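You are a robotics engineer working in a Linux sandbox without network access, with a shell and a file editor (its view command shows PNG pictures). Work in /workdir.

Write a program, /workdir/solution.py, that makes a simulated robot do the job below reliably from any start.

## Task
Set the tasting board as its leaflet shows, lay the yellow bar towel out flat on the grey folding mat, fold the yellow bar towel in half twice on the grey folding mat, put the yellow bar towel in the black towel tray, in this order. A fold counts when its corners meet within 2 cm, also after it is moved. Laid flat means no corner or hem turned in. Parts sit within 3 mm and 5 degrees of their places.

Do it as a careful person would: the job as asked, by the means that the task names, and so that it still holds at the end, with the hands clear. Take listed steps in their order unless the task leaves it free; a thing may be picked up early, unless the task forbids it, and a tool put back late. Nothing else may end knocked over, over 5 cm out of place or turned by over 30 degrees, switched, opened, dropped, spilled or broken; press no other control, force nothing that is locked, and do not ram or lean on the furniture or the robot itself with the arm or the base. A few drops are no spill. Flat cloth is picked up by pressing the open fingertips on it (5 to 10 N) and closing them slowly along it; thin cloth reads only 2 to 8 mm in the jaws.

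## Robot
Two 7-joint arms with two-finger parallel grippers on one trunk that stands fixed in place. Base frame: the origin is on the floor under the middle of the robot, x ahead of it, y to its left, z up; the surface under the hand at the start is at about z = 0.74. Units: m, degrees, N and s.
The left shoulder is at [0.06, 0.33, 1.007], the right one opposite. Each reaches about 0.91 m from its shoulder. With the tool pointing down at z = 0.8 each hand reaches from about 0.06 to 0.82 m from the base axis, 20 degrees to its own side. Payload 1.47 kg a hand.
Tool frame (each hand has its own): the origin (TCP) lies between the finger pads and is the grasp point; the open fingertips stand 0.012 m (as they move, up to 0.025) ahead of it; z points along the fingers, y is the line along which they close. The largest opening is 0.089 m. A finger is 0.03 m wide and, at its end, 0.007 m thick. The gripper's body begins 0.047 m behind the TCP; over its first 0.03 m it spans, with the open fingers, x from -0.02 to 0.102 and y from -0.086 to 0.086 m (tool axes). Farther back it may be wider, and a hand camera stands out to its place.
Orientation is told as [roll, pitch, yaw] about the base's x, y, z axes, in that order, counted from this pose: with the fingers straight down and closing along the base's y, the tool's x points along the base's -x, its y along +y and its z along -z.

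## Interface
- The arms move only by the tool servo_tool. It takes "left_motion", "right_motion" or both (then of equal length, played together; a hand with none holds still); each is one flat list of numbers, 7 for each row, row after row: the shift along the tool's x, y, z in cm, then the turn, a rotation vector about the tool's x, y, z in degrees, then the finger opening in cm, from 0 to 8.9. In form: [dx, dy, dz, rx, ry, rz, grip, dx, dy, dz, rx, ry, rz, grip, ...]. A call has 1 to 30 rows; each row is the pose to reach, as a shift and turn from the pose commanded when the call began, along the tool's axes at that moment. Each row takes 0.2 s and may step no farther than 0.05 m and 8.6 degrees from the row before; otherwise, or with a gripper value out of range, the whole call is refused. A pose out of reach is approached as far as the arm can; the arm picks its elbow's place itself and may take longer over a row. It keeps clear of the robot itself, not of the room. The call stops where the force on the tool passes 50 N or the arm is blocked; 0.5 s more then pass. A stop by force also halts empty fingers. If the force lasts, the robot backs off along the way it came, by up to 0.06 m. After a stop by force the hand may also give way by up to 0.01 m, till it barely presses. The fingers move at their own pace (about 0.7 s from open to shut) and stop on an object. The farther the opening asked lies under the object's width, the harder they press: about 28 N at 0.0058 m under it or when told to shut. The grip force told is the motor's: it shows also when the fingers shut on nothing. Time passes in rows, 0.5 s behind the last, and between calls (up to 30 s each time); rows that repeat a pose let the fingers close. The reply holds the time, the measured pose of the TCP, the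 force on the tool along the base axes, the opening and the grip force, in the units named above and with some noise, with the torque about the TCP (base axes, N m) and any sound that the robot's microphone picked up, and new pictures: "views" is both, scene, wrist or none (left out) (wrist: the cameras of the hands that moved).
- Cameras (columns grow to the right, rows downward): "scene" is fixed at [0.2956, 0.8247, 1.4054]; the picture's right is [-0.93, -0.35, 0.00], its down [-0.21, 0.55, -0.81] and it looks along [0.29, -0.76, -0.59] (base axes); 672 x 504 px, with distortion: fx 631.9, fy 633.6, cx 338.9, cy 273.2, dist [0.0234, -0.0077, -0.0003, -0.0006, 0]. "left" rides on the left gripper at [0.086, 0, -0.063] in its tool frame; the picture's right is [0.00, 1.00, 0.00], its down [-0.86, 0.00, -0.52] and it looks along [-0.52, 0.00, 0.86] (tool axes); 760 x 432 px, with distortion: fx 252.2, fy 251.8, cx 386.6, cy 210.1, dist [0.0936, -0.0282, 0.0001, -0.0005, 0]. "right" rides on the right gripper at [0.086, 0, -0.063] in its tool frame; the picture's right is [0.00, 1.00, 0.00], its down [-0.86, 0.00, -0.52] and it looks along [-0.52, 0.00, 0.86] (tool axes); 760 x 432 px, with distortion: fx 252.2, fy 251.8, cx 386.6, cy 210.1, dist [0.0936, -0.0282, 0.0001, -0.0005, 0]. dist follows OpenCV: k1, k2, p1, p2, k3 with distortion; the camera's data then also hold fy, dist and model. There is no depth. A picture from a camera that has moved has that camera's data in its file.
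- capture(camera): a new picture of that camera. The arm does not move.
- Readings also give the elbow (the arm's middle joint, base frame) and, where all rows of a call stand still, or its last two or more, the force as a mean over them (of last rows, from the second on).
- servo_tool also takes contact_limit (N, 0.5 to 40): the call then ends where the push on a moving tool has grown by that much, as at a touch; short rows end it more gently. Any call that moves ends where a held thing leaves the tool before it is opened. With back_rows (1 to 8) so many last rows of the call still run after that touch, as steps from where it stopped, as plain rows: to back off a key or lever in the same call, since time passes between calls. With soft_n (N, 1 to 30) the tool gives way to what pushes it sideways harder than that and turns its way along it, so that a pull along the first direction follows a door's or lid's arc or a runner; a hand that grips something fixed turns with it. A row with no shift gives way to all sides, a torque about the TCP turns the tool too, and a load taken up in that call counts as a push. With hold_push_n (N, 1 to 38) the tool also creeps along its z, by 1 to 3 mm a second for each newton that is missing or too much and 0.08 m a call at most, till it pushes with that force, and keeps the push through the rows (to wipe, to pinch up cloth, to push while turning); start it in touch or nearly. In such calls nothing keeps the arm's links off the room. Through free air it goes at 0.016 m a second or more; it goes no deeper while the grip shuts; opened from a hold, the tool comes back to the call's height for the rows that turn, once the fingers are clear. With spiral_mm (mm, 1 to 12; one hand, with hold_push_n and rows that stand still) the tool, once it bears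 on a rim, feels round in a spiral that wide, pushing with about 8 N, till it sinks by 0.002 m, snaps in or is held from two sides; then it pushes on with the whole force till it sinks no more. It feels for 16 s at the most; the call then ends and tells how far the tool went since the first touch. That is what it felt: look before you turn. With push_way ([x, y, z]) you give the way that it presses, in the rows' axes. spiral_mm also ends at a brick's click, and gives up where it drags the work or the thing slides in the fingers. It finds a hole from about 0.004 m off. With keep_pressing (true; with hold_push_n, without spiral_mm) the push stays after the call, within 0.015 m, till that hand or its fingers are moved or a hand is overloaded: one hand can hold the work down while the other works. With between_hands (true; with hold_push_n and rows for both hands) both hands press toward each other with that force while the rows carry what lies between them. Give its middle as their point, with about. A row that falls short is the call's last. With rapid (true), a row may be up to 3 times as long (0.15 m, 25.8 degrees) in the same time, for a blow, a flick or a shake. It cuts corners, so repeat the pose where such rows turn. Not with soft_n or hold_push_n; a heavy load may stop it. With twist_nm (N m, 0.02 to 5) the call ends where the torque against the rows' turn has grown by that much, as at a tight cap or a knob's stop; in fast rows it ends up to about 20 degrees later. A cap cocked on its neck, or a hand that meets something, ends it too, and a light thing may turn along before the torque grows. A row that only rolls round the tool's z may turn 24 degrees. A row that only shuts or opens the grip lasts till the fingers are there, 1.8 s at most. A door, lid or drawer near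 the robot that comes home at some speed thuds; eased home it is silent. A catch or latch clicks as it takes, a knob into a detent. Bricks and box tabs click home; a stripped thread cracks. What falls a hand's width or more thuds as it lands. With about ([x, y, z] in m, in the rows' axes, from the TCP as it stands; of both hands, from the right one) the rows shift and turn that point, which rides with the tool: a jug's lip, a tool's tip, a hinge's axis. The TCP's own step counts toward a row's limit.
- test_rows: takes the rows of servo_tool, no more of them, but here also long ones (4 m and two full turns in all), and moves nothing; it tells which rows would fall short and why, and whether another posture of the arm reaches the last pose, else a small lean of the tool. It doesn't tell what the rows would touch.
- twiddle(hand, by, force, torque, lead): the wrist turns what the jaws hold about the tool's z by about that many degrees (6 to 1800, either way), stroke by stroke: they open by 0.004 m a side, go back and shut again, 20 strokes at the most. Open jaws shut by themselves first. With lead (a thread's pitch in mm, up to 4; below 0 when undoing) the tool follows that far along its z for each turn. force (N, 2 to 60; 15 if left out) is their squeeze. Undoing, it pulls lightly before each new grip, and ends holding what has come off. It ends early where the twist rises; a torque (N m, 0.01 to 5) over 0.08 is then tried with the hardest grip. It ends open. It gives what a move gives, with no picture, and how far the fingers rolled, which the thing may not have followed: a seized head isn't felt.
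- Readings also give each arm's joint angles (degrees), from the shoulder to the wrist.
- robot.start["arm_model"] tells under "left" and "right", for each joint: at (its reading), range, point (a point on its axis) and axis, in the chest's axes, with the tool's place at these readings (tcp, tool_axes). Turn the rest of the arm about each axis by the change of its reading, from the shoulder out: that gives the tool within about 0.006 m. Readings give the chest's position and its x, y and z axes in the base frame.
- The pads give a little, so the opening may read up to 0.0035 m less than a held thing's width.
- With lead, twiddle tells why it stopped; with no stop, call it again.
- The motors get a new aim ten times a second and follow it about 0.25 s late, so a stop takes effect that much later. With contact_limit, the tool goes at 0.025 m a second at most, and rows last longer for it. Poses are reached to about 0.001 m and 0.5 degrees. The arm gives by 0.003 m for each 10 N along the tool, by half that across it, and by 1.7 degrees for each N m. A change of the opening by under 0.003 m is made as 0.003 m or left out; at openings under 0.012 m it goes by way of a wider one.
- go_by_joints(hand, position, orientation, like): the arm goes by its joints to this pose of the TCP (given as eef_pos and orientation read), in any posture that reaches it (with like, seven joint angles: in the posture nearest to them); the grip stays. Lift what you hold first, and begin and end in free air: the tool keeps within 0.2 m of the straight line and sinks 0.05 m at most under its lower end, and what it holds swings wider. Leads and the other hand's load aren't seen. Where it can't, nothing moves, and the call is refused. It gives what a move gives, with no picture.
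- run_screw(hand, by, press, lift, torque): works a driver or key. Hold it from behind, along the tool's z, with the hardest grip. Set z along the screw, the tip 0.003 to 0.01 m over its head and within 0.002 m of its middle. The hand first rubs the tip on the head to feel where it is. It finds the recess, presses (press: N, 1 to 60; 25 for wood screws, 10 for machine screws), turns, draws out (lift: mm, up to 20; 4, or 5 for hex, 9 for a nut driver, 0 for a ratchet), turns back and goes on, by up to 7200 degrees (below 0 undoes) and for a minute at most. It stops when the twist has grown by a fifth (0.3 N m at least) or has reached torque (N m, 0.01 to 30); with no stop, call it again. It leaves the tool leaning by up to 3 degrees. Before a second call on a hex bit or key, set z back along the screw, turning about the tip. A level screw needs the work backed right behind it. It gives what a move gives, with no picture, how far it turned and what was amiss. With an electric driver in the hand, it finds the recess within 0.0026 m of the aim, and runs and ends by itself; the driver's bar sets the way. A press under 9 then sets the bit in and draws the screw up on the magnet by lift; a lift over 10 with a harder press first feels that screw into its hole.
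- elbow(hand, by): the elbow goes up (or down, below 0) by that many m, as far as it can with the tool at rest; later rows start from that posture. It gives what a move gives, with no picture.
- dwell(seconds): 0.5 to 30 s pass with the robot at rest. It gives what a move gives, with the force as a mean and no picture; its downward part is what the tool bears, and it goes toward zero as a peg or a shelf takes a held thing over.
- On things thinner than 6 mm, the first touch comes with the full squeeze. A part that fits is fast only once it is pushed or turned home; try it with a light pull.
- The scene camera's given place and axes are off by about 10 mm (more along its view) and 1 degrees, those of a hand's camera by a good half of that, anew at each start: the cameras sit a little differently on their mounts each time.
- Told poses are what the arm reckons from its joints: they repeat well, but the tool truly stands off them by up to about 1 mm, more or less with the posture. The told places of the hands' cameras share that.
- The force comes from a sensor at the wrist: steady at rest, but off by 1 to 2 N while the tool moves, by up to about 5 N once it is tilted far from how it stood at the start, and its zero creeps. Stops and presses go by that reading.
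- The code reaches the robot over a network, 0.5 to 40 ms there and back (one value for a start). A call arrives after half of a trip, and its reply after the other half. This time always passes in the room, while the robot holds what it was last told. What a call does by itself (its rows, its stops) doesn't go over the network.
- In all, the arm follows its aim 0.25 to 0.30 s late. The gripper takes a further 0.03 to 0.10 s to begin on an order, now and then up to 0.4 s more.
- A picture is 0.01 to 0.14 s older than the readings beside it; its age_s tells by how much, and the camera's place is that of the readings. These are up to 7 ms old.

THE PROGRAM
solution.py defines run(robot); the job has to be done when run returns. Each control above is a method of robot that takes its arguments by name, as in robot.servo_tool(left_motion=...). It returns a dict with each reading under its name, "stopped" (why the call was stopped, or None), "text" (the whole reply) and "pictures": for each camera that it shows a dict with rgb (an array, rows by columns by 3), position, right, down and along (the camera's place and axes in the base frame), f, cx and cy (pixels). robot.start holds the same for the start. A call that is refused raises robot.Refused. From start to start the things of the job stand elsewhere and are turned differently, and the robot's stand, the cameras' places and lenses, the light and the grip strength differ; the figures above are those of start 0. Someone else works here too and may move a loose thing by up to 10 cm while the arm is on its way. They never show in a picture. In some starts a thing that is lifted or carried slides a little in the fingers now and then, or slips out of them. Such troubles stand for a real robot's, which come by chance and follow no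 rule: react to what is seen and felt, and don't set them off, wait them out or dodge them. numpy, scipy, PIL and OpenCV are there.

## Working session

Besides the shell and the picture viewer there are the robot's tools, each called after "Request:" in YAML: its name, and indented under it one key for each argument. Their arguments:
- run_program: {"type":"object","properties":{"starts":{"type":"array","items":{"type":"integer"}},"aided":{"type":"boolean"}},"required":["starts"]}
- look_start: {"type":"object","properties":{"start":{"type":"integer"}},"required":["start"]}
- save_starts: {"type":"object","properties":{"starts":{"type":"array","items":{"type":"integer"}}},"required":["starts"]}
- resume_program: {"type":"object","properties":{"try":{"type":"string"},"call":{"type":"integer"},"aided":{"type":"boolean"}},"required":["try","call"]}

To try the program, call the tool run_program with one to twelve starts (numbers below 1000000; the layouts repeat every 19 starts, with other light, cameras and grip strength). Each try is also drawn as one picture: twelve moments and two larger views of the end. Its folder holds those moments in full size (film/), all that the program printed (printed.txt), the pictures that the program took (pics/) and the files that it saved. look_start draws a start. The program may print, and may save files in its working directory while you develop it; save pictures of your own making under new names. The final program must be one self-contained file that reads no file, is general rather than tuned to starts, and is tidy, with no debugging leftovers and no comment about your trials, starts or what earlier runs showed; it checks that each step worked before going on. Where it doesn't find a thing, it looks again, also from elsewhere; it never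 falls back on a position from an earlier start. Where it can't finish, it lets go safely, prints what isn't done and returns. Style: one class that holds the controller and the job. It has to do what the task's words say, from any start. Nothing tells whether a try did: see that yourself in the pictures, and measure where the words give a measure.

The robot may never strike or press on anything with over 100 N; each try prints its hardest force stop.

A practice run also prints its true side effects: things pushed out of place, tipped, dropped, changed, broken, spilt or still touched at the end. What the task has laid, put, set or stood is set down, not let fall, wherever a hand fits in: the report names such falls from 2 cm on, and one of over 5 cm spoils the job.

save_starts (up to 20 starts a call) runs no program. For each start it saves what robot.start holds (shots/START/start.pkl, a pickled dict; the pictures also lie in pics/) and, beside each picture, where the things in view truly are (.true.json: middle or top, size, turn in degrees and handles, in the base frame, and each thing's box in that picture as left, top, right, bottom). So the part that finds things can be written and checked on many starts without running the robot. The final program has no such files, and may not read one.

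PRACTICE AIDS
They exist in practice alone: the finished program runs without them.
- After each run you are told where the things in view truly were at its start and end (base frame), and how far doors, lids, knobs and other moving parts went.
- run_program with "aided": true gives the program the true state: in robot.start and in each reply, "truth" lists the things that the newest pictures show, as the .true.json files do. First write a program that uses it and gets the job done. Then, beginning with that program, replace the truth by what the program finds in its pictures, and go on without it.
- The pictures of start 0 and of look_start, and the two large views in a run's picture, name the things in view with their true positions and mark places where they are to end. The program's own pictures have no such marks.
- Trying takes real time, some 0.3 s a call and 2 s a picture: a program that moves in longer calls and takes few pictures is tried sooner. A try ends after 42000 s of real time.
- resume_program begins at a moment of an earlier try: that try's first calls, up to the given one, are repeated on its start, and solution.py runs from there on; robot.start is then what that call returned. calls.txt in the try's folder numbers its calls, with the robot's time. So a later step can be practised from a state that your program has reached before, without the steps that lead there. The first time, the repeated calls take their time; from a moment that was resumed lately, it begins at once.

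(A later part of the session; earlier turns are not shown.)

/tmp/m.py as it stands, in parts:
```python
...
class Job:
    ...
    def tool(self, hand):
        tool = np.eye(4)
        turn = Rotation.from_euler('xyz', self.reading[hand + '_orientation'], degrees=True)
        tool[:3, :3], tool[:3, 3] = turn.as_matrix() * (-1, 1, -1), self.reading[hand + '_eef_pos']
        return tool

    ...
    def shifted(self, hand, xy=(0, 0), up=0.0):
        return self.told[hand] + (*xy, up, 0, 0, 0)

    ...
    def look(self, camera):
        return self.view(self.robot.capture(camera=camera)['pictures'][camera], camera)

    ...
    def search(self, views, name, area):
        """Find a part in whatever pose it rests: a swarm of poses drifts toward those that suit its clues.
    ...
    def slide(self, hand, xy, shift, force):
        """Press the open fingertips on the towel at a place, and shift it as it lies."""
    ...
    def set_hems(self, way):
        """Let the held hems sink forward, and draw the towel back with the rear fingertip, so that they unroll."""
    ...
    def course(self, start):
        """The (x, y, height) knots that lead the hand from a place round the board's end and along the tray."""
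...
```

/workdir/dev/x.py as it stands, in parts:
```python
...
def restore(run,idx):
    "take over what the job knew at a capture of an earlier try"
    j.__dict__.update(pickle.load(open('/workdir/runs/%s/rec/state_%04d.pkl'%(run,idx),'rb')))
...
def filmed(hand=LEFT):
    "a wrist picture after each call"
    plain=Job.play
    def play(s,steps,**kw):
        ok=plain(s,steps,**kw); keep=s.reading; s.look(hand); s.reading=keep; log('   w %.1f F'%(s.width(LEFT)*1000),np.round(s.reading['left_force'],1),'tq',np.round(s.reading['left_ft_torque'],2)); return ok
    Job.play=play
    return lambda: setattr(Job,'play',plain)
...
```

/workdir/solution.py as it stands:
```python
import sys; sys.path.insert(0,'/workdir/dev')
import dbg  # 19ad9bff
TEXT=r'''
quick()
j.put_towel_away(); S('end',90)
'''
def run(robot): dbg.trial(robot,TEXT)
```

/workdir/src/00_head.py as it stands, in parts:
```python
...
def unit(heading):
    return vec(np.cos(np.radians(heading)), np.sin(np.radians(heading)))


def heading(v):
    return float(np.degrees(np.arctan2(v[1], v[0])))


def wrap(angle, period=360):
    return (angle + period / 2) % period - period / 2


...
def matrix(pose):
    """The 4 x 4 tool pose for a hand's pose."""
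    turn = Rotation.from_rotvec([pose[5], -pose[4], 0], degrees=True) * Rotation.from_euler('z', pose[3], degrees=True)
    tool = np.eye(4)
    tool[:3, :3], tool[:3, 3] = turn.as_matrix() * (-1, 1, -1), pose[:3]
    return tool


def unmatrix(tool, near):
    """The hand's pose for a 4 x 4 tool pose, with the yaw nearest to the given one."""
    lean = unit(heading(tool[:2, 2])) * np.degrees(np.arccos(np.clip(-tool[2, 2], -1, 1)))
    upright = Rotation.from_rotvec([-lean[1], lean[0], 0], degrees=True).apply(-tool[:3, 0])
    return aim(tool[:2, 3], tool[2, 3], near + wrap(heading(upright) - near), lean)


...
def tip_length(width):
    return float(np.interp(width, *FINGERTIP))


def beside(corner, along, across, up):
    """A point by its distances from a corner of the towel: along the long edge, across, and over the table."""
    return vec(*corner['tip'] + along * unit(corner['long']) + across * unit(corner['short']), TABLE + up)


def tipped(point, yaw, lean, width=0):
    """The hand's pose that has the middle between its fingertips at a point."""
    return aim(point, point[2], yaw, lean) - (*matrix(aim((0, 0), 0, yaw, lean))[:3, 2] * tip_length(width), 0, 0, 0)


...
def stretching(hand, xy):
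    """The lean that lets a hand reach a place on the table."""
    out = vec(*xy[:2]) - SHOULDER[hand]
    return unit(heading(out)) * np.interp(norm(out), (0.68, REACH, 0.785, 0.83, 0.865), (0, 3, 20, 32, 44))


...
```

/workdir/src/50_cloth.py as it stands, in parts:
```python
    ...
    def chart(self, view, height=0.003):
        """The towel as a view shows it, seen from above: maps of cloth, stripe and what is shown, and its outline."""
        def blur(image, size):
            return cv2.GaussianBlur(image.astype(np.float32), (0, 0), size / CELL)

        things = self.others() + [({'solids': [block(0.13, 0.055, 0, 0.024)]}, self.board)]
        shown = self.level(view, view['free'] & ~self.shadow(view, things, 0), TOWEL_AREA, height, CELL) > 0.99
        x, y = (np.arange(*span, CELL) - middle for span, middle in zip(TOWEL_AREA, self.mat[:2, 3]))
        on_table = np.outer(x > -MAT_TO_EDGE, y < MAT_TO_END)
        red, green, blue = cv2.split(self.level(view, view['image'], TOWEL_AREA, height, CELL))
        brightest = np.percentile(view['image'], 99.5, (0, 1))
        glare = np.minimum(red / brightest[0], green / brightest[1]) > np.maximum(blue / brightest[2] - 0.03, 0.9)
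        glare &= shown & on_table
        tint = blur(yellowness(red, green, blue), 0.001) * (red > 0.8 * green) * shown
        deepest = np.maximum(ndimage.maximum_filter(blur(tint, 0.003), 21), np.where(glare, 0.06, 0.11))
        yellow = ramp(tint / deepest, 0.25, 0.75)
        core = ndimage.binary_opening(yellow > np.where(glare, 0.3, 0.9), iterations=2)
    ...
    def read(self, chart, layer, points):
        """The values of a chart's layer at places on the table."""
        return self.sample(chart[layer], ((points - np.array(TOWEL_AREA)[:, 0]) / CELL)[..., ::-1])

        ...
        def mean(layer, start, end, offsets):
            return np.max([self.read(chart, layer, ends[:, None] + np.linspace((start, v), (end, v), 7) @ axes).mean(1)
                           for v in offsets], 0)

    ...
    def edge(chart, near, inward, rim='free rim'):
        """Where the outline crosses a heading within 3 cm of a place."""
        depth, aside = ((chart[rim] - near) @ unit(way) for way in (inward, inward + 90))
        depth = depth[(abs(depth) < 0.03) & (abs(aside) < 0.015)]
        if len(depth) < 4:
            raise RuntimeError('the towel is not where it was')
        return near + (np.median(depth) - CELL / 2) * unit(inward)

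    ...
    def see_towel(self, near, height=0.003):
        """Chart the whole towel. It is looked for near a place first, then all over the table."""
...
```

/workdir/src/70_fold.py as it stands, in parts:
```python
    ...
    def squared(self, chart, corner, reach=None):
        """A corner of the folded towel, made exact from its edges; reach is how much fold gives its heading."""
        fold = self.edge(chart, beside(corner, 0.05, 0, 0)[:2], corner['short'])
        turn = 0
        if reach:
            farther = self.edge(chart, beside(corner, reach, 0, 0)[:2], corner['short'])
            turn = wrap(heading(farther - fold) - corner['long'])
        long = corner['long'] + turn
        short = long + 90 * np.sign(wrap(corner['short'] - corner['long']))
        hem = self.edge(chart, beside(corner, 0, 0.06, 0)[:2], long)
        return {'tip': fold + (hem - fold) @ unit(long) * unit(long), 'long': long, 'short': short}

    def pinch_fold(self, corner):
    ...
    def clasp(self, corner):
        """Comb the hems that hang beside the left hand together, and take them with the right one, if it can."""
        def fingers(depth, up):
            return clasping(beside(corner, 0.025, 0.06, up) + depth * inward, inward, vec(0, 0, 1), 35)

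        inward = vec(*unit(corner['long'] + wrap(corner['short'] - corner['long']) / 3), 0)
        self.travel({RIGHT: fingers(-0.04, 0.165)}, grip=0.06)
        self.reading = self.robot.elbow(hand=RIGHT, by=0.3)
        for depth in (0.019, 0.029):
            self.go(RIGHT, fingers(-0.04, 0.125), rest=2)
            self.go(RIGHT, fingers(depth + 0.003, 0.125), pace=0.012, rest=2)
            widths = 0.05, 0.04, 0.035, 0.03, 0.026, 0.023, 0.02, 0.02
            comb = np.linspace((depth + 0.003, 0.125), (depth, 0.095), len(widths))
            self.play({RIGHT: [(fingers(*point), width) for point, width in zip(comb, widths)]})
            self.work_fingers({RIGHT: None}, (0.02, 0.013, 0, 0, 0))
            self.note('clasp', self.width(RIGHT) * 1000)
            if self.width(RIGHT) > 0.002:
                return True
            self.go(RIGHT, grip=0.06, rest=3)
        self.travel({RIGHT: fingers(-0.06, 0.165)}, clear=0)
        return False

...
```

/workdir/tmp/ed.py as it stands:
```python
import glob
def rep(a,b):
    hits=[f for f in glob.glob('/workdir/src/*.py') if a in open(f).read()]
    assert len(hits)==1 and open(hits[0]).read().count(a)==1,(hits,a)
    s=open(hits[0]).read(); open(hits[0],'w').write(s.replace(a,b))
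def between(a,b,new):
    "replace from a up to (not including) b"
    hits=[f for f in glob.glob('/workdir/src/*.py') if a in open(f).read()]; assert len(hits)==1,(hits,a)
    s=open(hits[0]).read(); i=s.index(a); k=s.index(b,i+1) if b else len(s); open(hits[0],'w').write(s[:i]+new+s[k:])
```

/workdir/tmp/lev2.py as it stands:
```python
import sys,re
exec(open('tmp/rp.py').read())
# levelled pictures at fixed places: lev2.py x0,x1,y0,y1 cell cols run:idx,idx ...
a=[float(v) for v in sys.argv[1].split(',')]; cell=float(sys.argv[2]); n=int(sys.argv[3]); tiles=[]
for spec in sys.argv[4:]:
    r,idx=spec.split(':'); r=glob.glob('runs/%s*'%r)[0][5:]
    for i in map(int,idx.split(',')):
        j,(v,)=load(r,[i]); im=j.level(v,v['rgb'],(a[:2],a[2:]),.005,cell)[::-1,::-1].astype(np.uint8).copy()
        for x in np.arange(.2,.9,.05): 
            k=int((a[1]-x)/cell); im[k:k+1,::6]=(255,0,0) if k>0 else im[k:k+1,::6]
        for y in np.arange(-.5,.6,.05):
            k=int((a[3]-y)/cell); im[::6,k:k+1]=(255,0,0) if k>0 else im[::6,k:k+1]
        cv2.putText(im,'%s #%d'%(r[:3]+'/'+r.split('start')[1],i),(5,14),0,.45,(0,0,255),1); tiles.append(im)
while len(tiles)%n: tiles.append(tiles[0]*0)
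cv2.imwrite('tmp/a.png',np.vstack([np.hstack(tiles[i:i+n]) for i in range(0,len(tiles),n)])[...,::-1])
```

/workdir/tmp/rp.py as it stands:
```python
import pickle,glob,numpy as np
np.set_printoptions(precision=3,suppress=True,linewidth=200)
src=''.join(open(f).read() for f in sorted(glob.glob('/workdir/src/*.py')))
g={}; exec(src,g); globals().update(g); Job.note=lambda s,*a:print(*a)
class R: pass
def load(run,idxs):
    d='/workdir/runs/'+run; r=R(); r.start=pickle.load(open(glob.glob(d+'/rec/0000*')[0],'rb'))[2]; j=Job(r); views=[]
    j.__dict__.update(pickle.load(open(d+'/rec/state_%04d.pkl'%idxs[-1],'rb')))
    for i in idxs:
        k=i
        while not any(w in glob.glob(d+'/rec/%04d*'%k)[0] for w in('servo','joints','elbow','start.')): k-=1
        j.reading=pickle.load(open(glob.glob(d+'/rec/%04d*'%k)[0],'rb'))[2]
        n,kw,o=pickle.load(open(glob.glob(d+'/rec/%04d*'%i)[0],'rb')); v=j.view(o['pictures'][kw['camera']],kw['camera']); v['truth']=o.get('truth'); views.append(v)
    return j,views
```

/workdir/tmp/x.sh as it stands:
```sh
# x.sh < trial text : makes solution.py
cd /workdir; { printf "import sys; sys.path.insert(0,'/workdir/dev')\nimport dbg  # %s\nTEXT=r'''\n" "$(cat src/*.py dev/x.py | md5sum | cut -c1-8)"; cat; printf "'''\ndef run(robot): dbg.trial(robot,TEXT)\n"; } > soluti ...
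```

View /workdir/tmp/a.png

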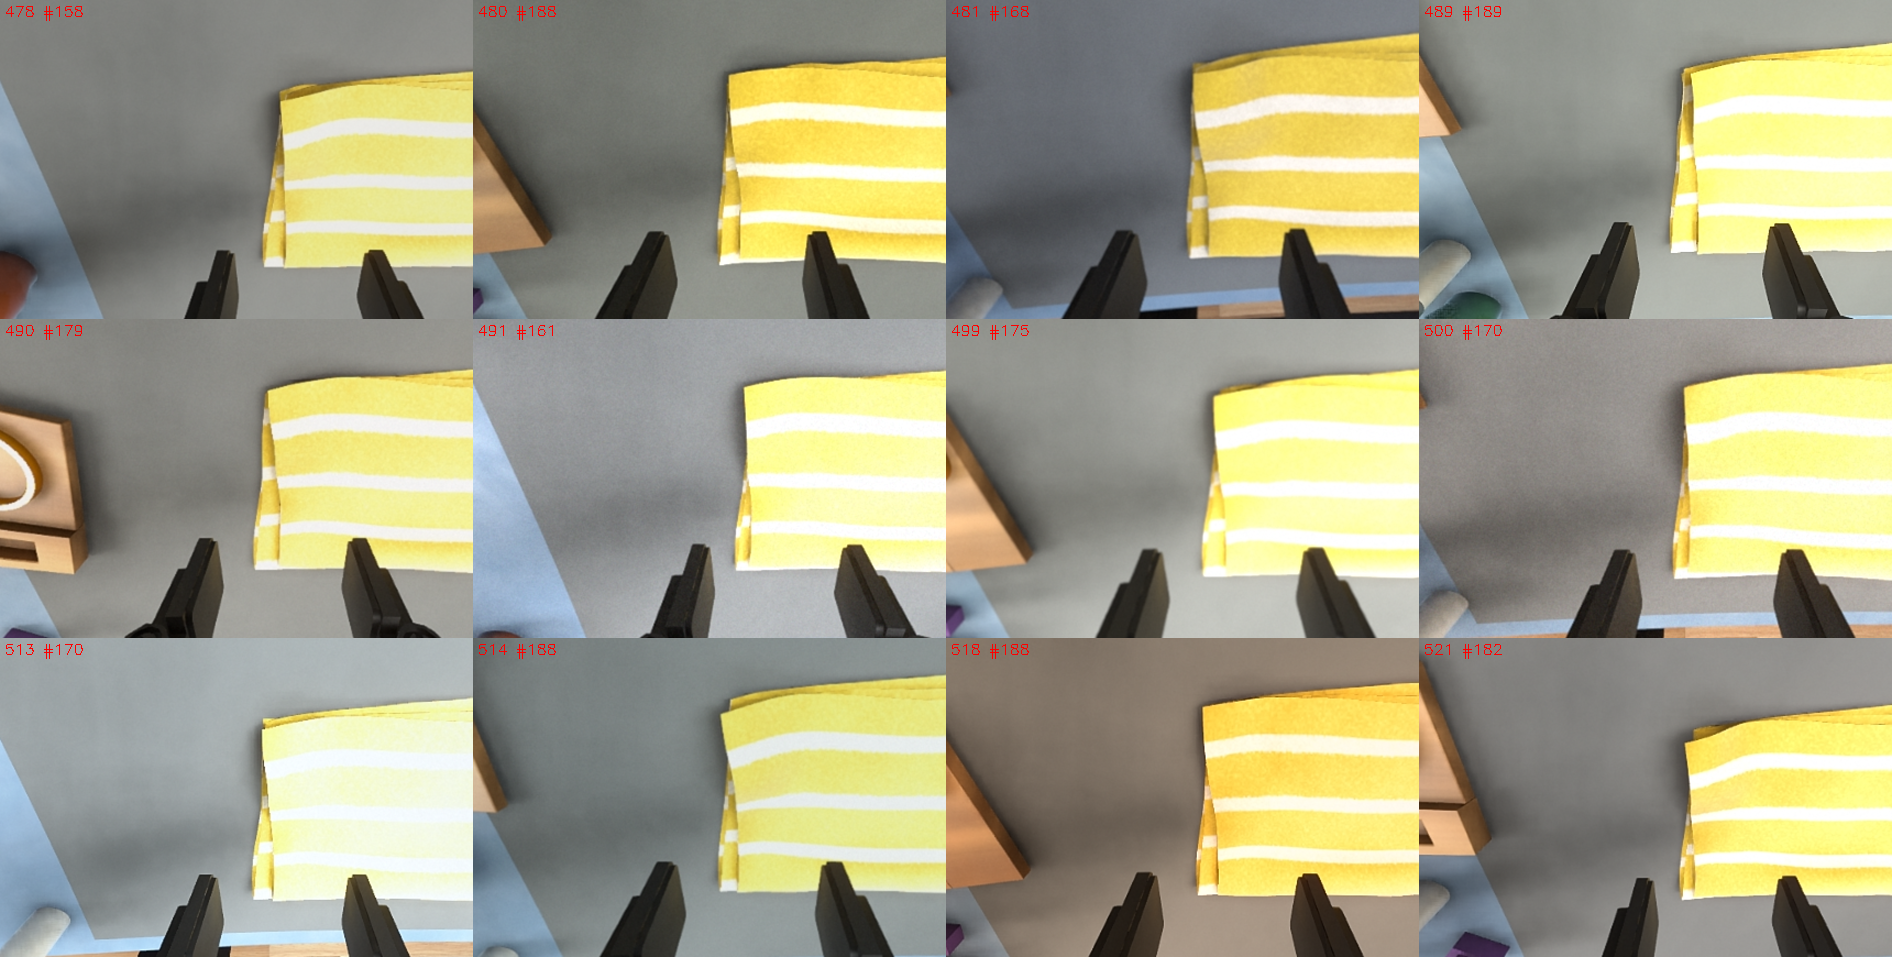

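```bash
cd /workdir && cat > tmp/hs.py <<'E'
import sys,re,json
exec(open('tmp/rp.py').read())
for d in sorted(sum((glob.glob('runs/%s*'%p) for p in sys.argv[1:]),[])):
    L=open(d+'/log.txt').read().split('\n')
    k=next(i for i,l in enumerate(L) if ' lifter ' in l); i0=int(L[k-1].split()[0][1:]); c=np.array(json.loads(re.search(r'(\[\[.*\]\])',L[k-1]).group(1)))
    oh=[l.split('overhang')[1] for l in L if 'overhang' in l]
    R=[pickle.load(open(glob.glob(d+'/rec/%04d*'%i)[0],'rb')) for i in range(i0,i0+16)]
    S=[o for n,kw,o in R if n!='capture' and n!='test_rows']
    pin=S[2]; cl=next(o for o in S if o['right_width']<.005)
    mm=lambda v:np.round(np.array(v)*1000).astype(int)
    print(d[5:],'L%2d'%(int(d[-3:])%19),'AB y',c[:2,1],'pinch',mm(pin['left_eef_pos']),'yaw',pin['left_orientation'][2],'rel',int(pin['left_eef_pos'][1]*1000-c[0,1]),'lift',mm(cl['left_eef_pos'])-mm(pin['left_eef_pos']),'clasp',mm(cl['right_eef_pos'])-mm(pin['left_eef_pos']),cl['right_orientation'],'Lw',cl['left_width'],cl['left_grasp_force'],oh[:1])
E
python tmp/hs.py 179; python tmp/lev2.py .32,.52,-.5,-.33 .0006 6 $(for d in runs/179*; do echo ${d#runs/}:$(grep -B1 " lifter " $d/log.txt | head -1 | cut -d' ' -f1 | tr -d '#'); done)
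```

```text
179_start478 L 3 AB y [-414 -409] pinch [ 380 -382  770] yaw -91.1 rel 32 lift [ 40  46 144] clasp [38  0 79] [0.2, -55.2, 59.2] Lw 0.0024 3.4 [' [18.5 33.5]']
179_start480 L 5 AB y [-404 -398] pinch [ 383 -380  771] yaw -90.6 rel 24 lift [ 39  45 143] clasp [37 -1 78] [0.2, -55.3, 59.5] Lw 0.0024 27.6 [' [ 8.5 20. ]']
179_start481 L 6 AB y [-442 -437] pinch [ 378 -407  770] yaw -91.1 rel 35 lift [ 40  45 144] clasp [38 -2 79] [-0.1, -55.1, 59.3] Lw 0.0019 27.9 [' [15.5 27.5]']
179_start489 L14 AB y [-421 -414] pinch [ 379 -388  770] yaw -91.9 rel 33 lift [ 41  46 144] clasp [39 -1 79] [0.1, -54.9, 58.5] Lw 0.0023 6.2 [' [18.  28.5]']
179_start490 L15 AB y [-407 -399] pinch [ 382 -379  771] yaw -90.4 rel 27 lift [ 39  44 143] clasp [38 -2 79] [0.0, -55.1, 59.6] Lw 0.0024 27.4 [' [ 5.5 20. ]']
179_start491 L16 AB y [-415 -408] pinch [ 380 -379  770] yaw -91.2 rel 35 lift [ 42  45 143] clasp [40 -2 79] [0.1, -54.8, 59.2] Lw 0.0023 5.3 [' [18. 34.]']
179_start499 L 5 AB y [-406 -398] pinch [ 382 -380  771] yaw -90.5 rel 26 lift [ 39  46 143] clasp [38 -1 78] [0.0, -55.3, 59.5] Lw 0.0024 11.6 [' [ 4. 21.]']
179_start500 L 6 AB y [-444 -438] pinch [ 380 -409  770] yaw -91.1 rel 34 lift [ 40  45 144] clasp [38 -1 79] [0.1, -55.0, 58.9] Lw 0.0023 4.3 [' [19. 35.]']
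179_start513 L 0 AB y [-464 -459] pinch [ 379 -432  769] yaw -90.5 rel 32 lift [ 41  46 145] clasp [39 -1 80] [0.2, -55.2, 59.6] Lw 0.0024 27.9 [' [17.  31.5]']
179_start514 L 1 AB y [-433 -426] pinch [ 380 -398  770] yaw -91.4 rel 35 lift [ 39  46 144] clasp [38 -1 80] [-0.6, -55.0, 59.6] Lw 0.0024 3.1 [' [17. 28.]']
179_start518 L 5 AB y [-405 -399] pinch [ 381 -380  770] yaw -91.2 rel 24 lift [ 38  43 144] clasp [37 -3 79] [-0.2, -54.8, 59.4] Lw 0.0023 28.1 [' [ 6. 18.]']
179_start521 L 8 AB y [-430 -422] pinch [ 380 -396  769] yaw -90.7 rel 34 lift [ 39  45 145] clasp [38  0 80] [0.1, -54.9, 59.3] Lw 0.0024 27.9 [' [18. 34.]']
```

View /workdir/tmp/a.png

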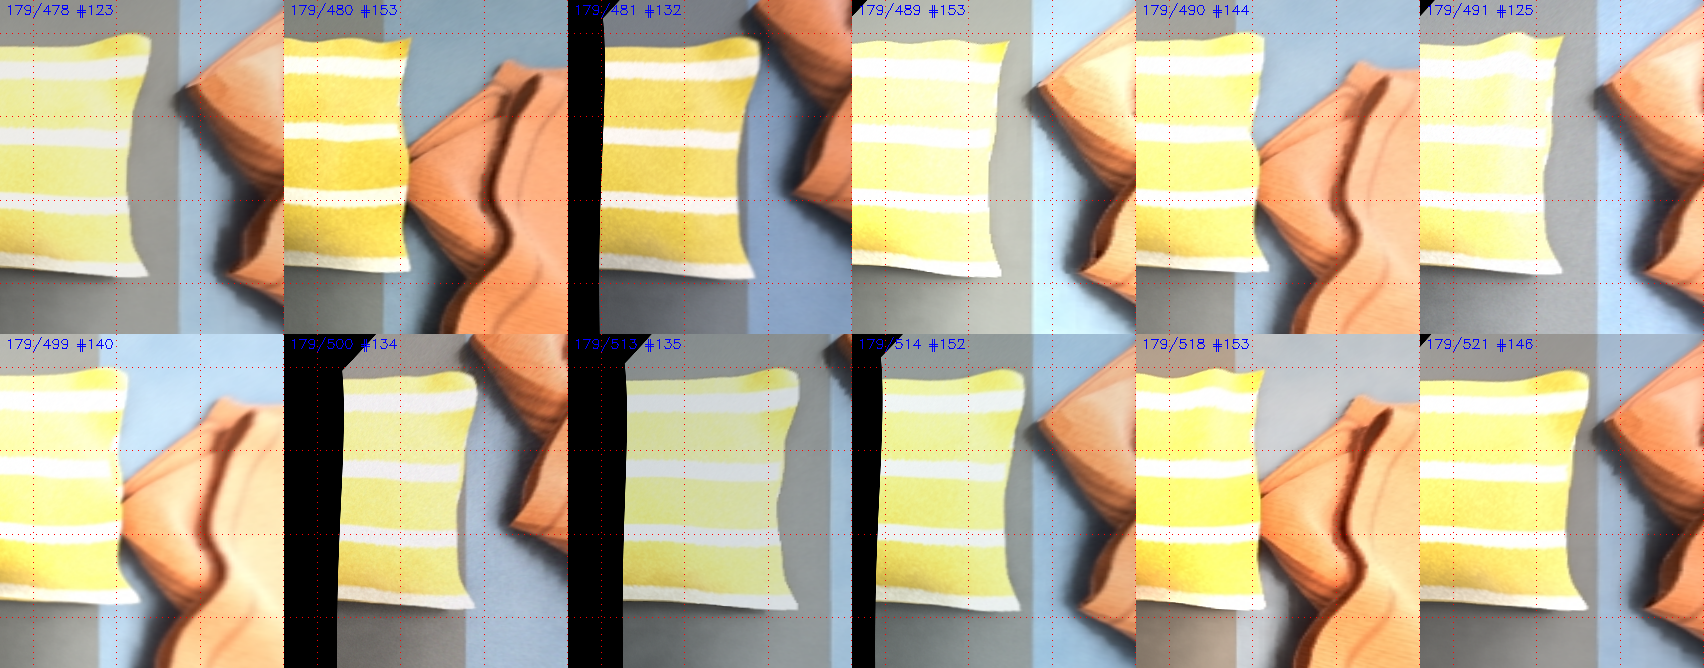

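```bash
cd /workdir && python - <<'E'
import glob,re,json,numpy as np
R=[]
for d in sorted(glob.glob('runs/1[4-9]*_start*')):
    if int(d[5:8])<148: continue
    try: L=open(d+'/log.txt').read().split('\n')
    except: continue
    def C(k):
        m=re.search(r'(\[\[.*\]\])',L[k]); return np.array(json.loads(m.group(1))) if m else None
    for i,l in enumerate(L):
        if ' goal ' in l:
            c=C(i-1); f=next((k for k in range(i,len(L)) if 'FOLD' in L[k]),None)
            if f and c is not None and C(f-1) is not None and c[0,2]>900:
                e=C(f-1); R.append((int(d[-3:])%19,c[0,2],*(e[:3,2]-740),int(np.linalg.norm(e[:,None]-e,axis=2).max()),int(d[5:8])))
R=np.array(R)
for l in sorted(set(R[:,0])): print('L%2d'%l,'  '.join('%d:%d/%d/%d(%d)%s'%(*r[1:6],'*'*(r[6]==179)) for r in sorted(R[R[:,0]==l].tolist())))
for a,b in ((925,943),(943,947),(947,951),(951,955),(955,970)):
    m=(R[:,1]>=a)&(R[:,1]<b); print(a,b,m.sum(),R[m,2].mean().round(1),R[m,2].max())
E
cat tmp/reg.txt
```

```text
L 0 943:8/6/5(7)  951:10/9/4(9)  953:11/8/5(11)*  961:8/8/2(10)
L 1 946:16/5/3(15)  947:15/10/8(15)  947:21/13/7(21)*  954:16/1/3(17)  955:8/3/2(9)
L 2 946:5/4/3(7)  946:8/5/4(7)
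L 3 942:10/6/6(11)  948:15/7/6(12)  949:15/5/3(15)  954:10/8/5(7)  958:16/9/8(15)*
L 4 944:9/6/7(11)  948:6/4/4(9)  951:10/8/6(9)  952:11/9/10(12)  965:4/17/1(26)
L 5 929:6/8/9(40)  937:9/8/9(16)  938:10/7/15(20)  941:13/7/10(16)  942:10/9/12(19)  943:16/5/8(13)  945:8/7/5(8)*  946:9/5/6(10)*  946:10/10/8(10)*
L 6 947:20/18/18(15)  947:22/14/9(21)  949:20/7/11(19)  951:8/4/5(6)  953:20/7/12(19)*  958:17/13/5(16)*
L 7 946:8/8/8(7)  946:11/9/10(11)  947:10/8/3(10)  952:9/8/3(12)
L 8 946:9/8/5(10)  950:9/8/5(5)  951:11/6/3(11)  956:20/14/3(20)*
L 9 946:12/8/7(11)
L10 948:9/9/8(8)
L11 950:11/11/7(11)
L12 947:12/13/8(16)
L13 949:14/7/6(13)
L14 950:18/6/7(17)  953:17/8/8(17)*  954:15/3/2(14)
L15 941:14/11/7(9)  945:9/8/4(9)*
L16 953:10/5/5(12)  960:11/3/3(10)*
L17 945:14/9/6(13)  947:12/8/4(11)  952:12/13/11(14)
L18 949:8/8/3(9)  953:10/9/4(8)
925 943 7 10.3 14
943 947 15 10.1 16
947 951 17 13.9 22
951 955 15 12.0 20
955 970 7 12.0 20
1016 6
```

View /workdir/tmp/reg.png

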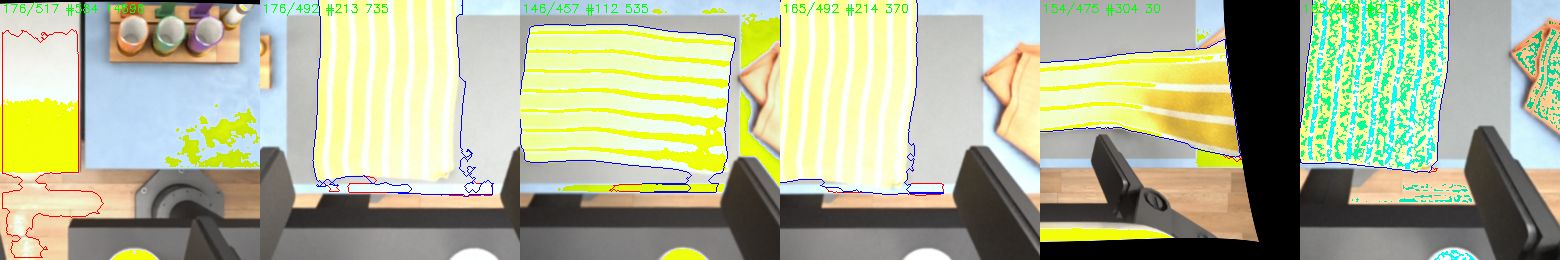

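```bash
cd /workdir/tmp && python - <<'E'
from ed import *
rep("np.outer(x > -MAT_TO_EDGE, y < MAT_TO_END)","np.outer(x > -MAT_HALF[0], y < MAT_TO_END)")
rep("for depth in (0.019, 0.029):","for depth in (0.013, 0.022):")
rep("""        hem = self.edge(chart, beside(corner, 0, 0.06, 0)[:2], long)
        return {'tip': fold + (hem - fold) @ unit(long) * unit(long), 'long': long, 'short': short}
""","""        hem = [self.edge(chart, beside(corner, 0, across, 0)[:2], long) for across in (0.03, 0.06, 0.09)]
        return {'tip': fold + max((hem - fold) @ unit(long)) * unit(long), 'long': long, 'short': short}
""")
rep('''        """A corner of the folded towel, made exact from its edges; reach is how much fold gives its heading."""
''','''        """A corner of the folded towel, made exact from its edges; reach is how much fold gives its heading.

        The hem's innermost point counts, since a part that rests on something seems to stand out.
        """
''')
E
cd /workdir; cp tmp/bad.json tmp/bad6.json; python tmp/reg3.py list tmp/bad6.json; grep -B1 "flat?" runs/179_start513/log.txt | cut -c1-140; python - <<'E'
import glob,re,json,numpy as np
for d in sorted(glob.glob('runs/1[6-9]*_start*')):
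    if int(d[5:8]) not in (165,173,174,176,179): continue
    L=open(d+'/log.txt').read().split('\n')
    def C(k):
        while not re.search(r'(\[\[.*\]\])',L[k]): k-=1
        return np.array(json.loads(re.search(r'(\[\[.*\]\])',L[k]).group(1)))
    try:
        m=next(i for i,l in enumerate(L) if 'middles' in l); t=[i for i,l in enumerate(L) if 'in tray' in l]; f=[i for i,l in enumerate(L) if 'FOLD' in l]
        a,h,b,c=C(m),C(f[0]),C(t[0]),C(t[1]); print(d[5:],'L%2d'%(int(d[-3:])%19),'flat z',a[:,2]-740,'half z',h[:,2]-740,'D-C mat',(b[3]-b[2])[:2],'tray',(c[3]-c[2])[:2],[l.split()[2] for l in L[t[0]:t[1]] if ' nip ' in l])
    except Exception as e: pass
E
```

```text
6 6
#32 look right [[669,12,741],[736,-127,743],[730,-258,744],[666,-54,742]] top 765 open 0.44 d 154 213 66 131 276 101
  t70 flat? blunt [ -1.084  -1.084  -0.157 120.846] misfit [ -57.778 -133.791 -124.657 -161.597   19.691]
--
#42 look right [[656,8,741],[720,-134,743],[715,-264,744],[652,-58,742]] top 765 open 0.44 d 155 215 66 130 278 101
  t88 flat? blunt [-1.755 -0.554  0.42  62.347] misfit [ -59.821 -135.631   -0.542 -266.553   11.014]
--
#73 look right [[297,-64,741],[307,-322,753],[700,-328,742],[704,-60,746]] top 753 open 0.98 d 258 268 407 393 481 475
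  t151 flat? blunt [ 2.727 -0.101  2.028  7.685] misfit [ 136.541 -141.027  124.435 -146.541   13.635]
--
#99 look right [[332,-454,741],[589,-454,753],[612,-57,741],[349,-55,749]] top 753 open 0.99 d 257 263 399 397 485 465
  t205 flat? blunt [8.558 3.453 5.732 4.129] misfit [ -6.303 -10.703  -5.452  -7.966  19.64 ]
--
#119 look right [[336,-464,741],[604,-470,749],[613,-61,741],[347,-57,750]] top 750 open 1.0 d 268 266 407 409 489 486
  t254 flat? blunt [2.035 2.035 0.621 2.   ] misfit [-1.783  0.072  1.76   1.741  9.645]
165_start491 L16 flat z [ 1 11  3  9] half z [ 4 14 14  1] D-C mat [ 2 -1] tray [ 0 -4] ['8.5', '8.5', '8.5']
165_start492 L17 flat z [1 8 2 1] half z [ 9 11 17  5] D-C mat [-3  2] tray [-2 -1] ['8.4', '8.4', '8.4']
165_start493 L18 flat z [1 9 3 1] half z [ 3 11 11 11] D-C mat [1 3] tray [-3  2] ['8.1', '8.1', '7.5']
165_start494 L 0 flat z [ 1 10  2  1] half z [ 2 12 16 10] D-C mat [1 0] tray [-2 -3] ['7.7']
165_start495 L 1 flat z [ 1 12  2  1] half z [ 3 13  8  7] D-C mat [ 3 -2] tray [-3 -3] ['7.9', '7.9', '7.6']
165_start497 L 3 flat z [ 1 10  3  1] half z [ 4 11 11 11] D-C mat [4 1] tray [-1 -1] ['8.0', '8.0', '8.0']
165_start498 L 4 flat z [7 8 4 7] half z [ 1 12 13  1] D-C mat [0 3] tray [-2 -1] ['7.5']
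165_start499 L 5 flat z [ 1 10  2  1] half z [ 2 13 10  8] D-C mat [ 2 -1] tray [ 0 -2] ['8.8', '8.2', '8.8']
165_start500 L 6 flat z [1 9 3 6] half z [ 4 10 10  1] D-C mat [1 3] tray [-1 -3] ['7.9', '7.6']
165_start501 L 7 flat z [1 9 1 1] half z [ 7 11  9  7] D-C mat [-1  1] tray [-3  1] ['6.9']
165_start502 L 8 flat z [1 9 2 1] half z [ 4 11  8  8] D-C mat [ 3 -1] tray [ 2 -3] ['7.9', '7.9', '7.9']
173_start496 L 2 flat z [ 1 12  1 10] half z [ 4 14 12  1] D-C mat [ 2 -2] tray [-6 -4] ['8.4', '7.6']
174_start460 L 4 flat z [1 9 3 1] half z [ 3 12 13 11] D-C mat [ 3 -3] tray [-13   0] ['5.9']
176_start478 L 3 flat z [1 9 3 2] half z [ 3 11 12  3] D-C mat [-1  1] tray [-4  2] ['7.2']
176_start480 L 5 flat z [ 1  8  2 10] half z [ 3 10 13  1] D-C mat [-1  1] tray [-1 -3] ['8.0', '8.0', '7.6']
176_start492 L17 flat z [3 9 4 2] half z [ 3 13 11  4] D-C mat [0 2] tray [-4  0] ['8.1', '7.6']
176_start501 L 7 flat z [1 9 1 3] half z [ 3 11  7  1] D-C mat [0 2] tray [-3 -2] ['7.6']
176_start513 L 0 flat z [1 9 1 6] half z [ 4 10  8  1] D-C mat [-1  1] tray [-1 -1] ['8.1', '7.2']
176_start514 L 1 flat z [1 8 2 9] half z [ 4  9 13  1] D-C mat [2 1] tray [ 3 -6] ['8.0', '8.0', '8.0']
176_start516 L 3 flat z [ 1 10  2  1] half z [ 4 12  8  7] D-C mat [ 2 -1] tray [-1 -3] ['8.0', '8.0', '7.5']
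176_start517 L 4 flat z [1 9 2 2] half z [ 2 11 10  2] D-C mat [-1  0] tray [-4 -2] ['8.2', '7.4']
176_start518 L 5 flat z [1 8 2 2] half z [ 4 10 10  1] D-C mat [ 2 -2] tray [-4 -4] ['5.2']
176_start519 L 6 flat z [ 1 10  4  1] half z [ 2 12  9  9] D-C mat [5 0] tray [ 2 -2] ['8.4', '8.4', '7.6']
176_start520 L 7 flat z [ 1 10  3  9] half z [ 4 12 13  1] D-C mat [2 2] tray [-2 -2] ['7.9', '7.9', '8.5']
176_start521 L 8 flat z [ 1 10  3  2] half z [ 3 11 12  4] D-C mat [0 1] tray [  3 -12] ['12.0', '12.4', '11.6']
179_start478 L 3 flat z [ 1 10  3  8] half z [ 3 12 13  1] D-C mat [0 3] tray [ 1 -1] ['7.2']
179_start480 L 5 flat z [1 9 3 6] half z [ 2 11 11  1] D-C mat [-1  2] tray [-1 -2] ['8.0', '7.6']
179_start481 L 6 flat z [1 9 2 8] half z [ 3 10 12  1] D-C mat [1 1] tray [ 0 -2] ['8.4', '7.7']
179_start489 L14 flat z [ 1 11  3  5] half z [ 3 13 17  7] D-C mat [-4  2] tray [1 1] ['7.2']
179_start490 L15 flat z [ 4 10  4  1] half z [ 1 11  8  5] D-C mat [ 2 -6] tray [-4 -5] ['8.0', '7.6']
179_start491 L16 flat z [1 9 2 1] half z [ 2 12  7  6] D-C mat [3 0] tray [ 0 -1] ['8.0', '8.0', '7.6']
179_start499 L 5 flat z [ 1  9  3 10] half z [ 3 11 15  1] D-C mat [1 0] tray [ 1 -3] ['8.2', '7.5']
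179_start500 L 6 flat z [1 8 2 2] half z [ 4  9 10  2] D-C mat [-1  1] tray [-1 -2] ['7.6']
179_start513 L 0 flat z [ 1  9  1 10] half z [ 4 10 10  1] D-C mat [1 2] tray [-22 -16] ['7.2']
179_start514 L 1 flat z [1 8 2 6] half z [ 1 10 12  1] D-C mat [-1 -1] tray [-3 -3] ['8.0', '7.7']
179_start518 L 5 flat z [1 9 2 6] half z [ 2 12 12  1] D-C mat [ 0 -2] tray [-4 -2] ['8.1', '7.2']
179_start521 L 8 flat z [1 9 3 2] half z [ 4 11 11  4] D-C mat [-1  1] tray [-8 -5] ['10.8', '4.0']
```

View /workdir/tmp/reg.png

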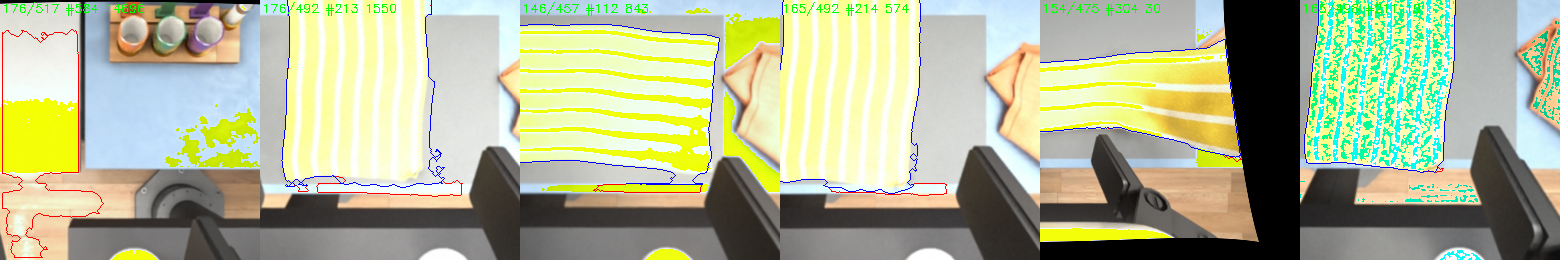

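```bash
cd /workdir && python - <<'E'
import pickle,glob,numpy as np
for i in range(171,186):
    n,kw,o=pickle.load(open(glob.glob('runs/179_start513/rec/%04d*'%i)[0],'rb'))
    if n=='servo_tool': print(i,len(kw.get('left_motion',[]))//7,o['left_eef_pos'],o['left_orientation'],o['left_width'],o['left_grasp_force'])
E
sh tmp/x.sh <<'E'
restore('179_start513',170)
j.told[LEFT]=unmatrix(j.tool(LEFT),182); j.grip[LEFT]=0
def sweep(s,ways,**kw):
    (hand,poses),=ways.items()
    for k in range(0,len(poses),16):
        ok=plain(s,{hand:poses[k:k+16]},**{**kw,'rest':0}); S('tow',90); j.look(LEFT)
    return ok
plain=Job.sweep; Job.sweep=sweep
S('nip',90); j.look(LEFT)
way=92.083; hem=vec(.4262,-.147)
way=j.tow(way,j.course(hem-NIP*unit(way))); stop=filmed(); j.set_hems(way); stop(); S('end',90)
E
```

```text
171 5 [0.4265, -0.1631, 0.7884] [3.5, 0.1, -177.8] 0.0549 0.0
172 12 [0.4267, -0.1634, 0.7642] [3.5, 0.1, -177.8] 0.0549 0.4
173 13 [0.429, -0.1798, 0.7674] [13.1, 0.1, -178.1] 0.0144 3.8
174 6 [0.4265, -0.1825, 0.7703] [19.7, -0.1, -178.1] 0.0072 8.5
175 9 [0.4257, -0.1716, 0.7903] [19.3, -0.2, -178.1] 0.006 5.4
176 30 [0.7128, -0.049, 0.7916] [10.4, 17.7, 136.4] 0.0057 4.8
177 30 [0.7234, 0.2845, 0.7835] [15.9, 0.1, 178.9] 0.006 5.2
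178 3 [0.7241, 0.2861, 0.7837] [15.9, 0.1, 178.8] 0.006 5.1
179 5 [0.7241, 0.281, 0.7841] [5.2, 0.0, 178.8] 0.006 5.4
180 7 [0.7241, 0.2962, 0.7902] [-19.9, 0.1, 178.7] 0.0504 0.0
181 5 [0.7247, 0.2964, 0.7795] [-19.8, 0.1, 178.7] 0.0504 0.0
182 7 [0.7245, 0.2825, 0.776] [-19.9, 0.1, 178.7] 0.0507 0.1
183 8 [0.7249, 0.2816, 0.8552] [-19.9, 0.1, 178.7] 0.0504 0.0
184 12 [0.6237, 0.2214, 1.0987] [-0.1, 25.0, 180.0] 0.0888 0.1
```

Request:
resume_program:
  try: "179_start513"
  call: 175
  aided: true

```text
start 513: the program ran to its end; ended at 445 s after 40 calls; force stops 0; side effects: none; picture: runs/180_start513/film.png
truly, at the start (base frame, m): tasting board middle [0.52, 0.164, 0.752], turned -94.0 degrees; orange tasting cup middle [0.397, 0.114, 0.766], turned 87.0 degrees; orange name sign middle [0.336, 0.132, 0.78], turned -95.0 degrees; green tasting cup middle [0.402, 0.278, 0.766], turned 32.0 degrees; green name sign middle [0.297, 0.344, 0.78], turned 101.0 degrees; purple tasting cup middle [0.405, 0.195, 0.766], turned 90.0 degrees; purple name sign middle [0.54, 0.342, 0.78], turned 102.0 degrees; cocoa shaker middle [0.329, 0.018, 0.769], turned 163.0 degrees; yellow bar towel middle [0.714, -0.174, 0.745], its own corners [[0.669, 0.012, 0.741], [0.736, -0.127, 0.743], [0.73, -0.258, 0.744], [0.666, -0.054, 0.742]], 44% lying open; grey folding mat top [0.47, -0.25, 0.74], turned 90.0 degrees; black towel tray inside top [0.72, 0.205, 0.744], turned 90.0 degrees; black towel tray middle [0.72, 0.205, 0.752], turned -90.0 degrees; leaflet middle [0.984, 0.15, 0.873], turned -90.0 degrees
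truly, at the end (base frame, m): tasting board middle [0.52, 0.164, 0.752], turned -94.0 degrees; orange tasting cup middle [0.397, 0.114, 0.766], turned 87.0 degrees; orange name sign middle [0.336, 0.132, 0.78], turned -95.0 degrees; green tasting cup middle [0.402, 0.278, 0.766], turned 32.0 degrees; green name sign middle [0.297, 0.344, 0.78], turned 101.0 degrees; purple tasting cup middle [0.405, 0.195, 0.766], turned 90.0 degrees; purple name sign middle [0.54, 0.342, 0.78], turned 102.0 degrees; cocoa shaker middle [0.329, 0.018, 0.769], turned 163.0 degrees; yellow bar towel middle [0.72, 0.217, 0.75], its own corners [[0.784, 0.315, 0.755], [0.782, 0.313, 0.754], [0.785, 0.312, 0.745], [0.764, 0.292, 0.745]], 27% lying open; grey folding mat top [0.47, -0.25, 0.74], turned 90.0 degrees; black towel tray inside top [0.72, 0.205, 0.744], turned 90.0 degrees; black towel tray middle [0.72, 0.205, 0.752], turned -90.0 degrees; leaflet middle [0.984, 0.15, 0.873], turned -90.0 degrees; water glass lid middle [0.74, 0.64, 0.747], turned -90.0 degrees; long post middle [0.82, 0.646, 0.799], turned 90.0 degrees; valve rod middle [0.65, 0.65, 0.781], turned -90.0 degrees
```

```bash
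cd /workdir && d=$(ls -d runs/18* | tail -1); echo $d; grep " S " $d/log.txt | cut -c1-130; grep " look " $d/log.txt | tail -5 | cut -c1-90
```

```text
runs/180_start513
#1 S nip [ 479 -163  787] al [  2   4   5 -11] lat [-6  2  1  3] z [60 58 39 32] max 32 w 6.0 54.9 F [ 0.1  0.3 -0.4] tray [0, 0]
#4 S tow [ 555 -200  784] al [-5  0  8 -5] lat [-3 -2 -3  9] z [60 53 37 28] max 34 w 6.0 54.9 F [ 0.1 -0.1 -0.1] tray [0.72, 0.20
#7 S tow [ 614 -208  794] al [-3 -1  5 -3] lat [ 1 -1 -8  7] z [69 63 47 35] max 34 w 6.0 54.9 F [0.1 0.  0.2] tray [0.72, 0.205]
#10 S tow [ 678 -193  800] al [-1  1  3 -4] lat [  5   1 -10   2] z [76 70 55 41] max 35 w 6.0 54.9 F [0.1 0.1 0.4] tray [0.72, 0.
#13 S tow [ 737 -112  804] al [-1  1  7 -6] lat [ 1  1 -6  4] z [79 73 57 45] max 34 w 6.0 54.9 F [-0.3  0.2  0. ] tray [0.72, 0.2
#16 S tow [773 -31 815] al [ 0  0  8 -8] lat [-1  0 -3  5] z [91 85 68 57] max 35 w 5.7 54.9 F [-0.2 -0.1  0.1] tray [0.72, 0.205]
#19 S tow [779  59 824] al [-1  1  9 -8] lat [-4 -1  1  5] z [99 93 77 65] max 35 w 5.7 54.9 F [ 0.2  0.3 -0.4] tray [0.72, 0.205]
#22 S tow [780 143 810] al [-2  1  9 -8] lat [-5 -1  2  6] z [86 79 63 51] max 37 w 5.7 54.9 F [0.1 0.  0.1] tray [0.72, 0.205]
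#25 S tow [780 223 789] al [-2  2  9 -8] lat [-6 -2  2  4] z [65 58 42 31] max 35 w 5.7 54.9 F [0.3 0.4 0.1] tray [0.72, 0.205]
#28 S tow [780 289 779] al [-3  2  9 -9] lat [-6 -2  2  4] z [56 48 32 21] max 36 w 6.0 54.9 F [-0.2  0.   0.3] tray [0.72, 0.205]
#40 S end [779 308 750] al [  7   5   4 -16] lat [-5 -3 -6 15] z [15 14  5  5] max 32 w 50.4 54.9 F [-0.2  0.3  0. ] tray [0.72, 0
#31 look left [[784,272,799],[781,285,791],[777,295,776],[776,280,762]] top 801 open 0.23 
#33 look left [[784,323,755],[782,320,755],[784,319,745],[767,296,745]] top 776 open 0.26 
#35 look left [[784,321,760],[782,319,758],[784,319,748],[768,296,745]] top 776 open 0.26 
#37 look left [[784,315,755],[782,313,754],[785,312,745],[764,293,745]] top 776 open 0.26 
#39 look left [[784,315,755],[782,313,754],[785,312,745],[764,292,745]] top 776 open 0.27 
```

```bash
cd /workdir && cat >> dev/x.py <<'E'
def rim_set(hem,way,mark=.125,height=.042,film=True):
    knots=j.course(hem-NIP*unit(way))[:-2]; along=unit(90+wrap(heading(j.tray[:2,1])-90,180))
    knots+=[(*j.tray[:2,3]+(.005,0)+m*along,u) for m,u in ((-.02,.045),(mark,height))]
    way=j.tow(way,knots); S('towed',90)
    def f(width, up):
        lean = np.interp(width, (0.013, 0.05), (-5, 20))
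        point = vec(*rear + width / 2 * unit(way), TABLE + up + width / 2 * unit(lean)[1])
        return tipped(point, j.told[LEFT][3], stretching(LEFT, rear) + lean * unit(way), width)
    tool = matrix(j.told[LEFT]); rear = (tool[:3, 3] + tool[:3, 2] * tip_length(0))[:2]
    j.go(LEFT,f(0,height),pace=.01)
    j.play({LEFT: [(f(width, height), width) for width in (0, *np.linspace(0.013, 0.05, 5), 0.05)]}); S('open',90); j.look(LEFT)
    j.go(LEFT,j.shifted(LEFT,up=.06),pace=.02); S('up',90); j.look(LEFT)
    chart=j.see_towel(j.tray[:2,3]+(0,.05),.012); middle,size,turn=cv2.minAreaRect(chart['rim'].astype(np.float32)); log('size',vec(*size)*1000,'shift',(j.tray[:2,3]-middle)*1000)
    j.slide(LEFT,vec(*middle),j.tray[:2,3]-middle,4); S('slid',90); j.look(LEFT)
    chart=j.see_towel(j.tray[:2,3],.012); middle,size,turn=cv2.minAreaRect(chart['rim'].astype(np.float32)); log('size',vec(*size)*1000,'shift',(j.tray[:2,3]-middle)*1000)
E
sh tmp/x.sh <<'E'
restore('179_start513',170)
j.told[LEFT]=unmatrix(j.tool(LEFT),182); j.grip[LEFT]=0
rim_set(vec(.4262,-.147),92.083)
E
```

```text
(no output)
```

Request:
resume_program:
  try: "179_start513"
  call: 175
  aided: true

```text
start 513: the program ran to its end; ended at 456 s after 24 calls; force stops 0; side effects: none; picture: runs/181_start513/film.png
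truly, at the start (base frame, m): tasting board middle [0.52, 0.164, 0.752], turned -94.0 degrees; orange tasting cup middle [0.397, 0.114, 0.766], turned 87.0 degrees; orange name sign middle [0.336, 0.132, 0.78], turned -95.0 degrees; green tasting cup middle [0.402, 0.278, 0.766], turned 32.0 degrees; green name sign middle [0.297, 0.344, 0.78], turned 101.0 degrees; purple tasting cup middle [0.405, 0.195, 0.766], turned 90.0 degrees; purple name sign middle [0.54, 0.342, 0.78], turned 102.0 degrees; cocoa shaker middle [0.329, 0.018, 0.769], turned 163.0 degrees; yellow bar towel middle [0.714, -0.174, 0.745], its own corners [[0.669, 0.012, 0.741], [0.736, -0.127, 0.743], [0.73, -0.258, 0.744], [0.666, -0.054, 0.742]], 44% lying open; grey folding mat top [0.47, -0.25, 0.74], turned 90.0 degrees; black towel tray inside top [0.72, 0.205, 0.744], turned 90.0 degrees; black towel tray middle [0.72, 0.205, 0.752], turned -90.0 degrees; leaflet middle [0.984, 0.15, 0.873], turned -90.0 degrees
truly, at the end (base frame, m): tasting board middle [0.52, 0.164, 0.752], turned -94.0 degrees; orange tasting cup middle [0.397, 0.114, 0.766], turned 87.0 degrees; orange name sign middle [0.336, 0.132, 0.78], turned -95.0 degrees; green tasting cup middle [0.402, 0.278, 0.766], turned 32.0 degrees; green name sign middle [0.297, 0.344, 0.78], turned 101.0 degrees; purple tasting cup middle [0.405, 0.195, 0.766], turned 90.0 degrees; purple name sign middle [0.54, 0.342, 0.78], turned 102.0 degrees; cocoa shaker middle [0.329, 0.018, 0.769], turned 163.0 degrees; yellow bar towel middle [0.721, 0.218, 0.749], its own corners [[0.785, 0.316, 0.754], [0.784, 0.313, 0.753], [0.789, 0.312, 0.746], [0.783, 0.312, 0.745]], 27% lying open; grey folding mat top [0.47, -0.25, 0.74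], turned 90.0 degrees; black towel tray inside top [0.72, 0.205, 0.744], turned 90.0 degrees; black towel tray middle [0.72, 0.205, 0.752], turned -90.0 degrees; orange t-shirt middle [0.46, -0.655, 0.749], its own corners (two of the hem, then the upper outer ends) [[0.488, -0.64, 0.748], [0.566, -0.561, 0.755], [0.54, -0.88, 0.741], [0.561, -0.588, 0.748]], the middle of its top edge [0.584, -0.625, 0.742], 46% lying open
```

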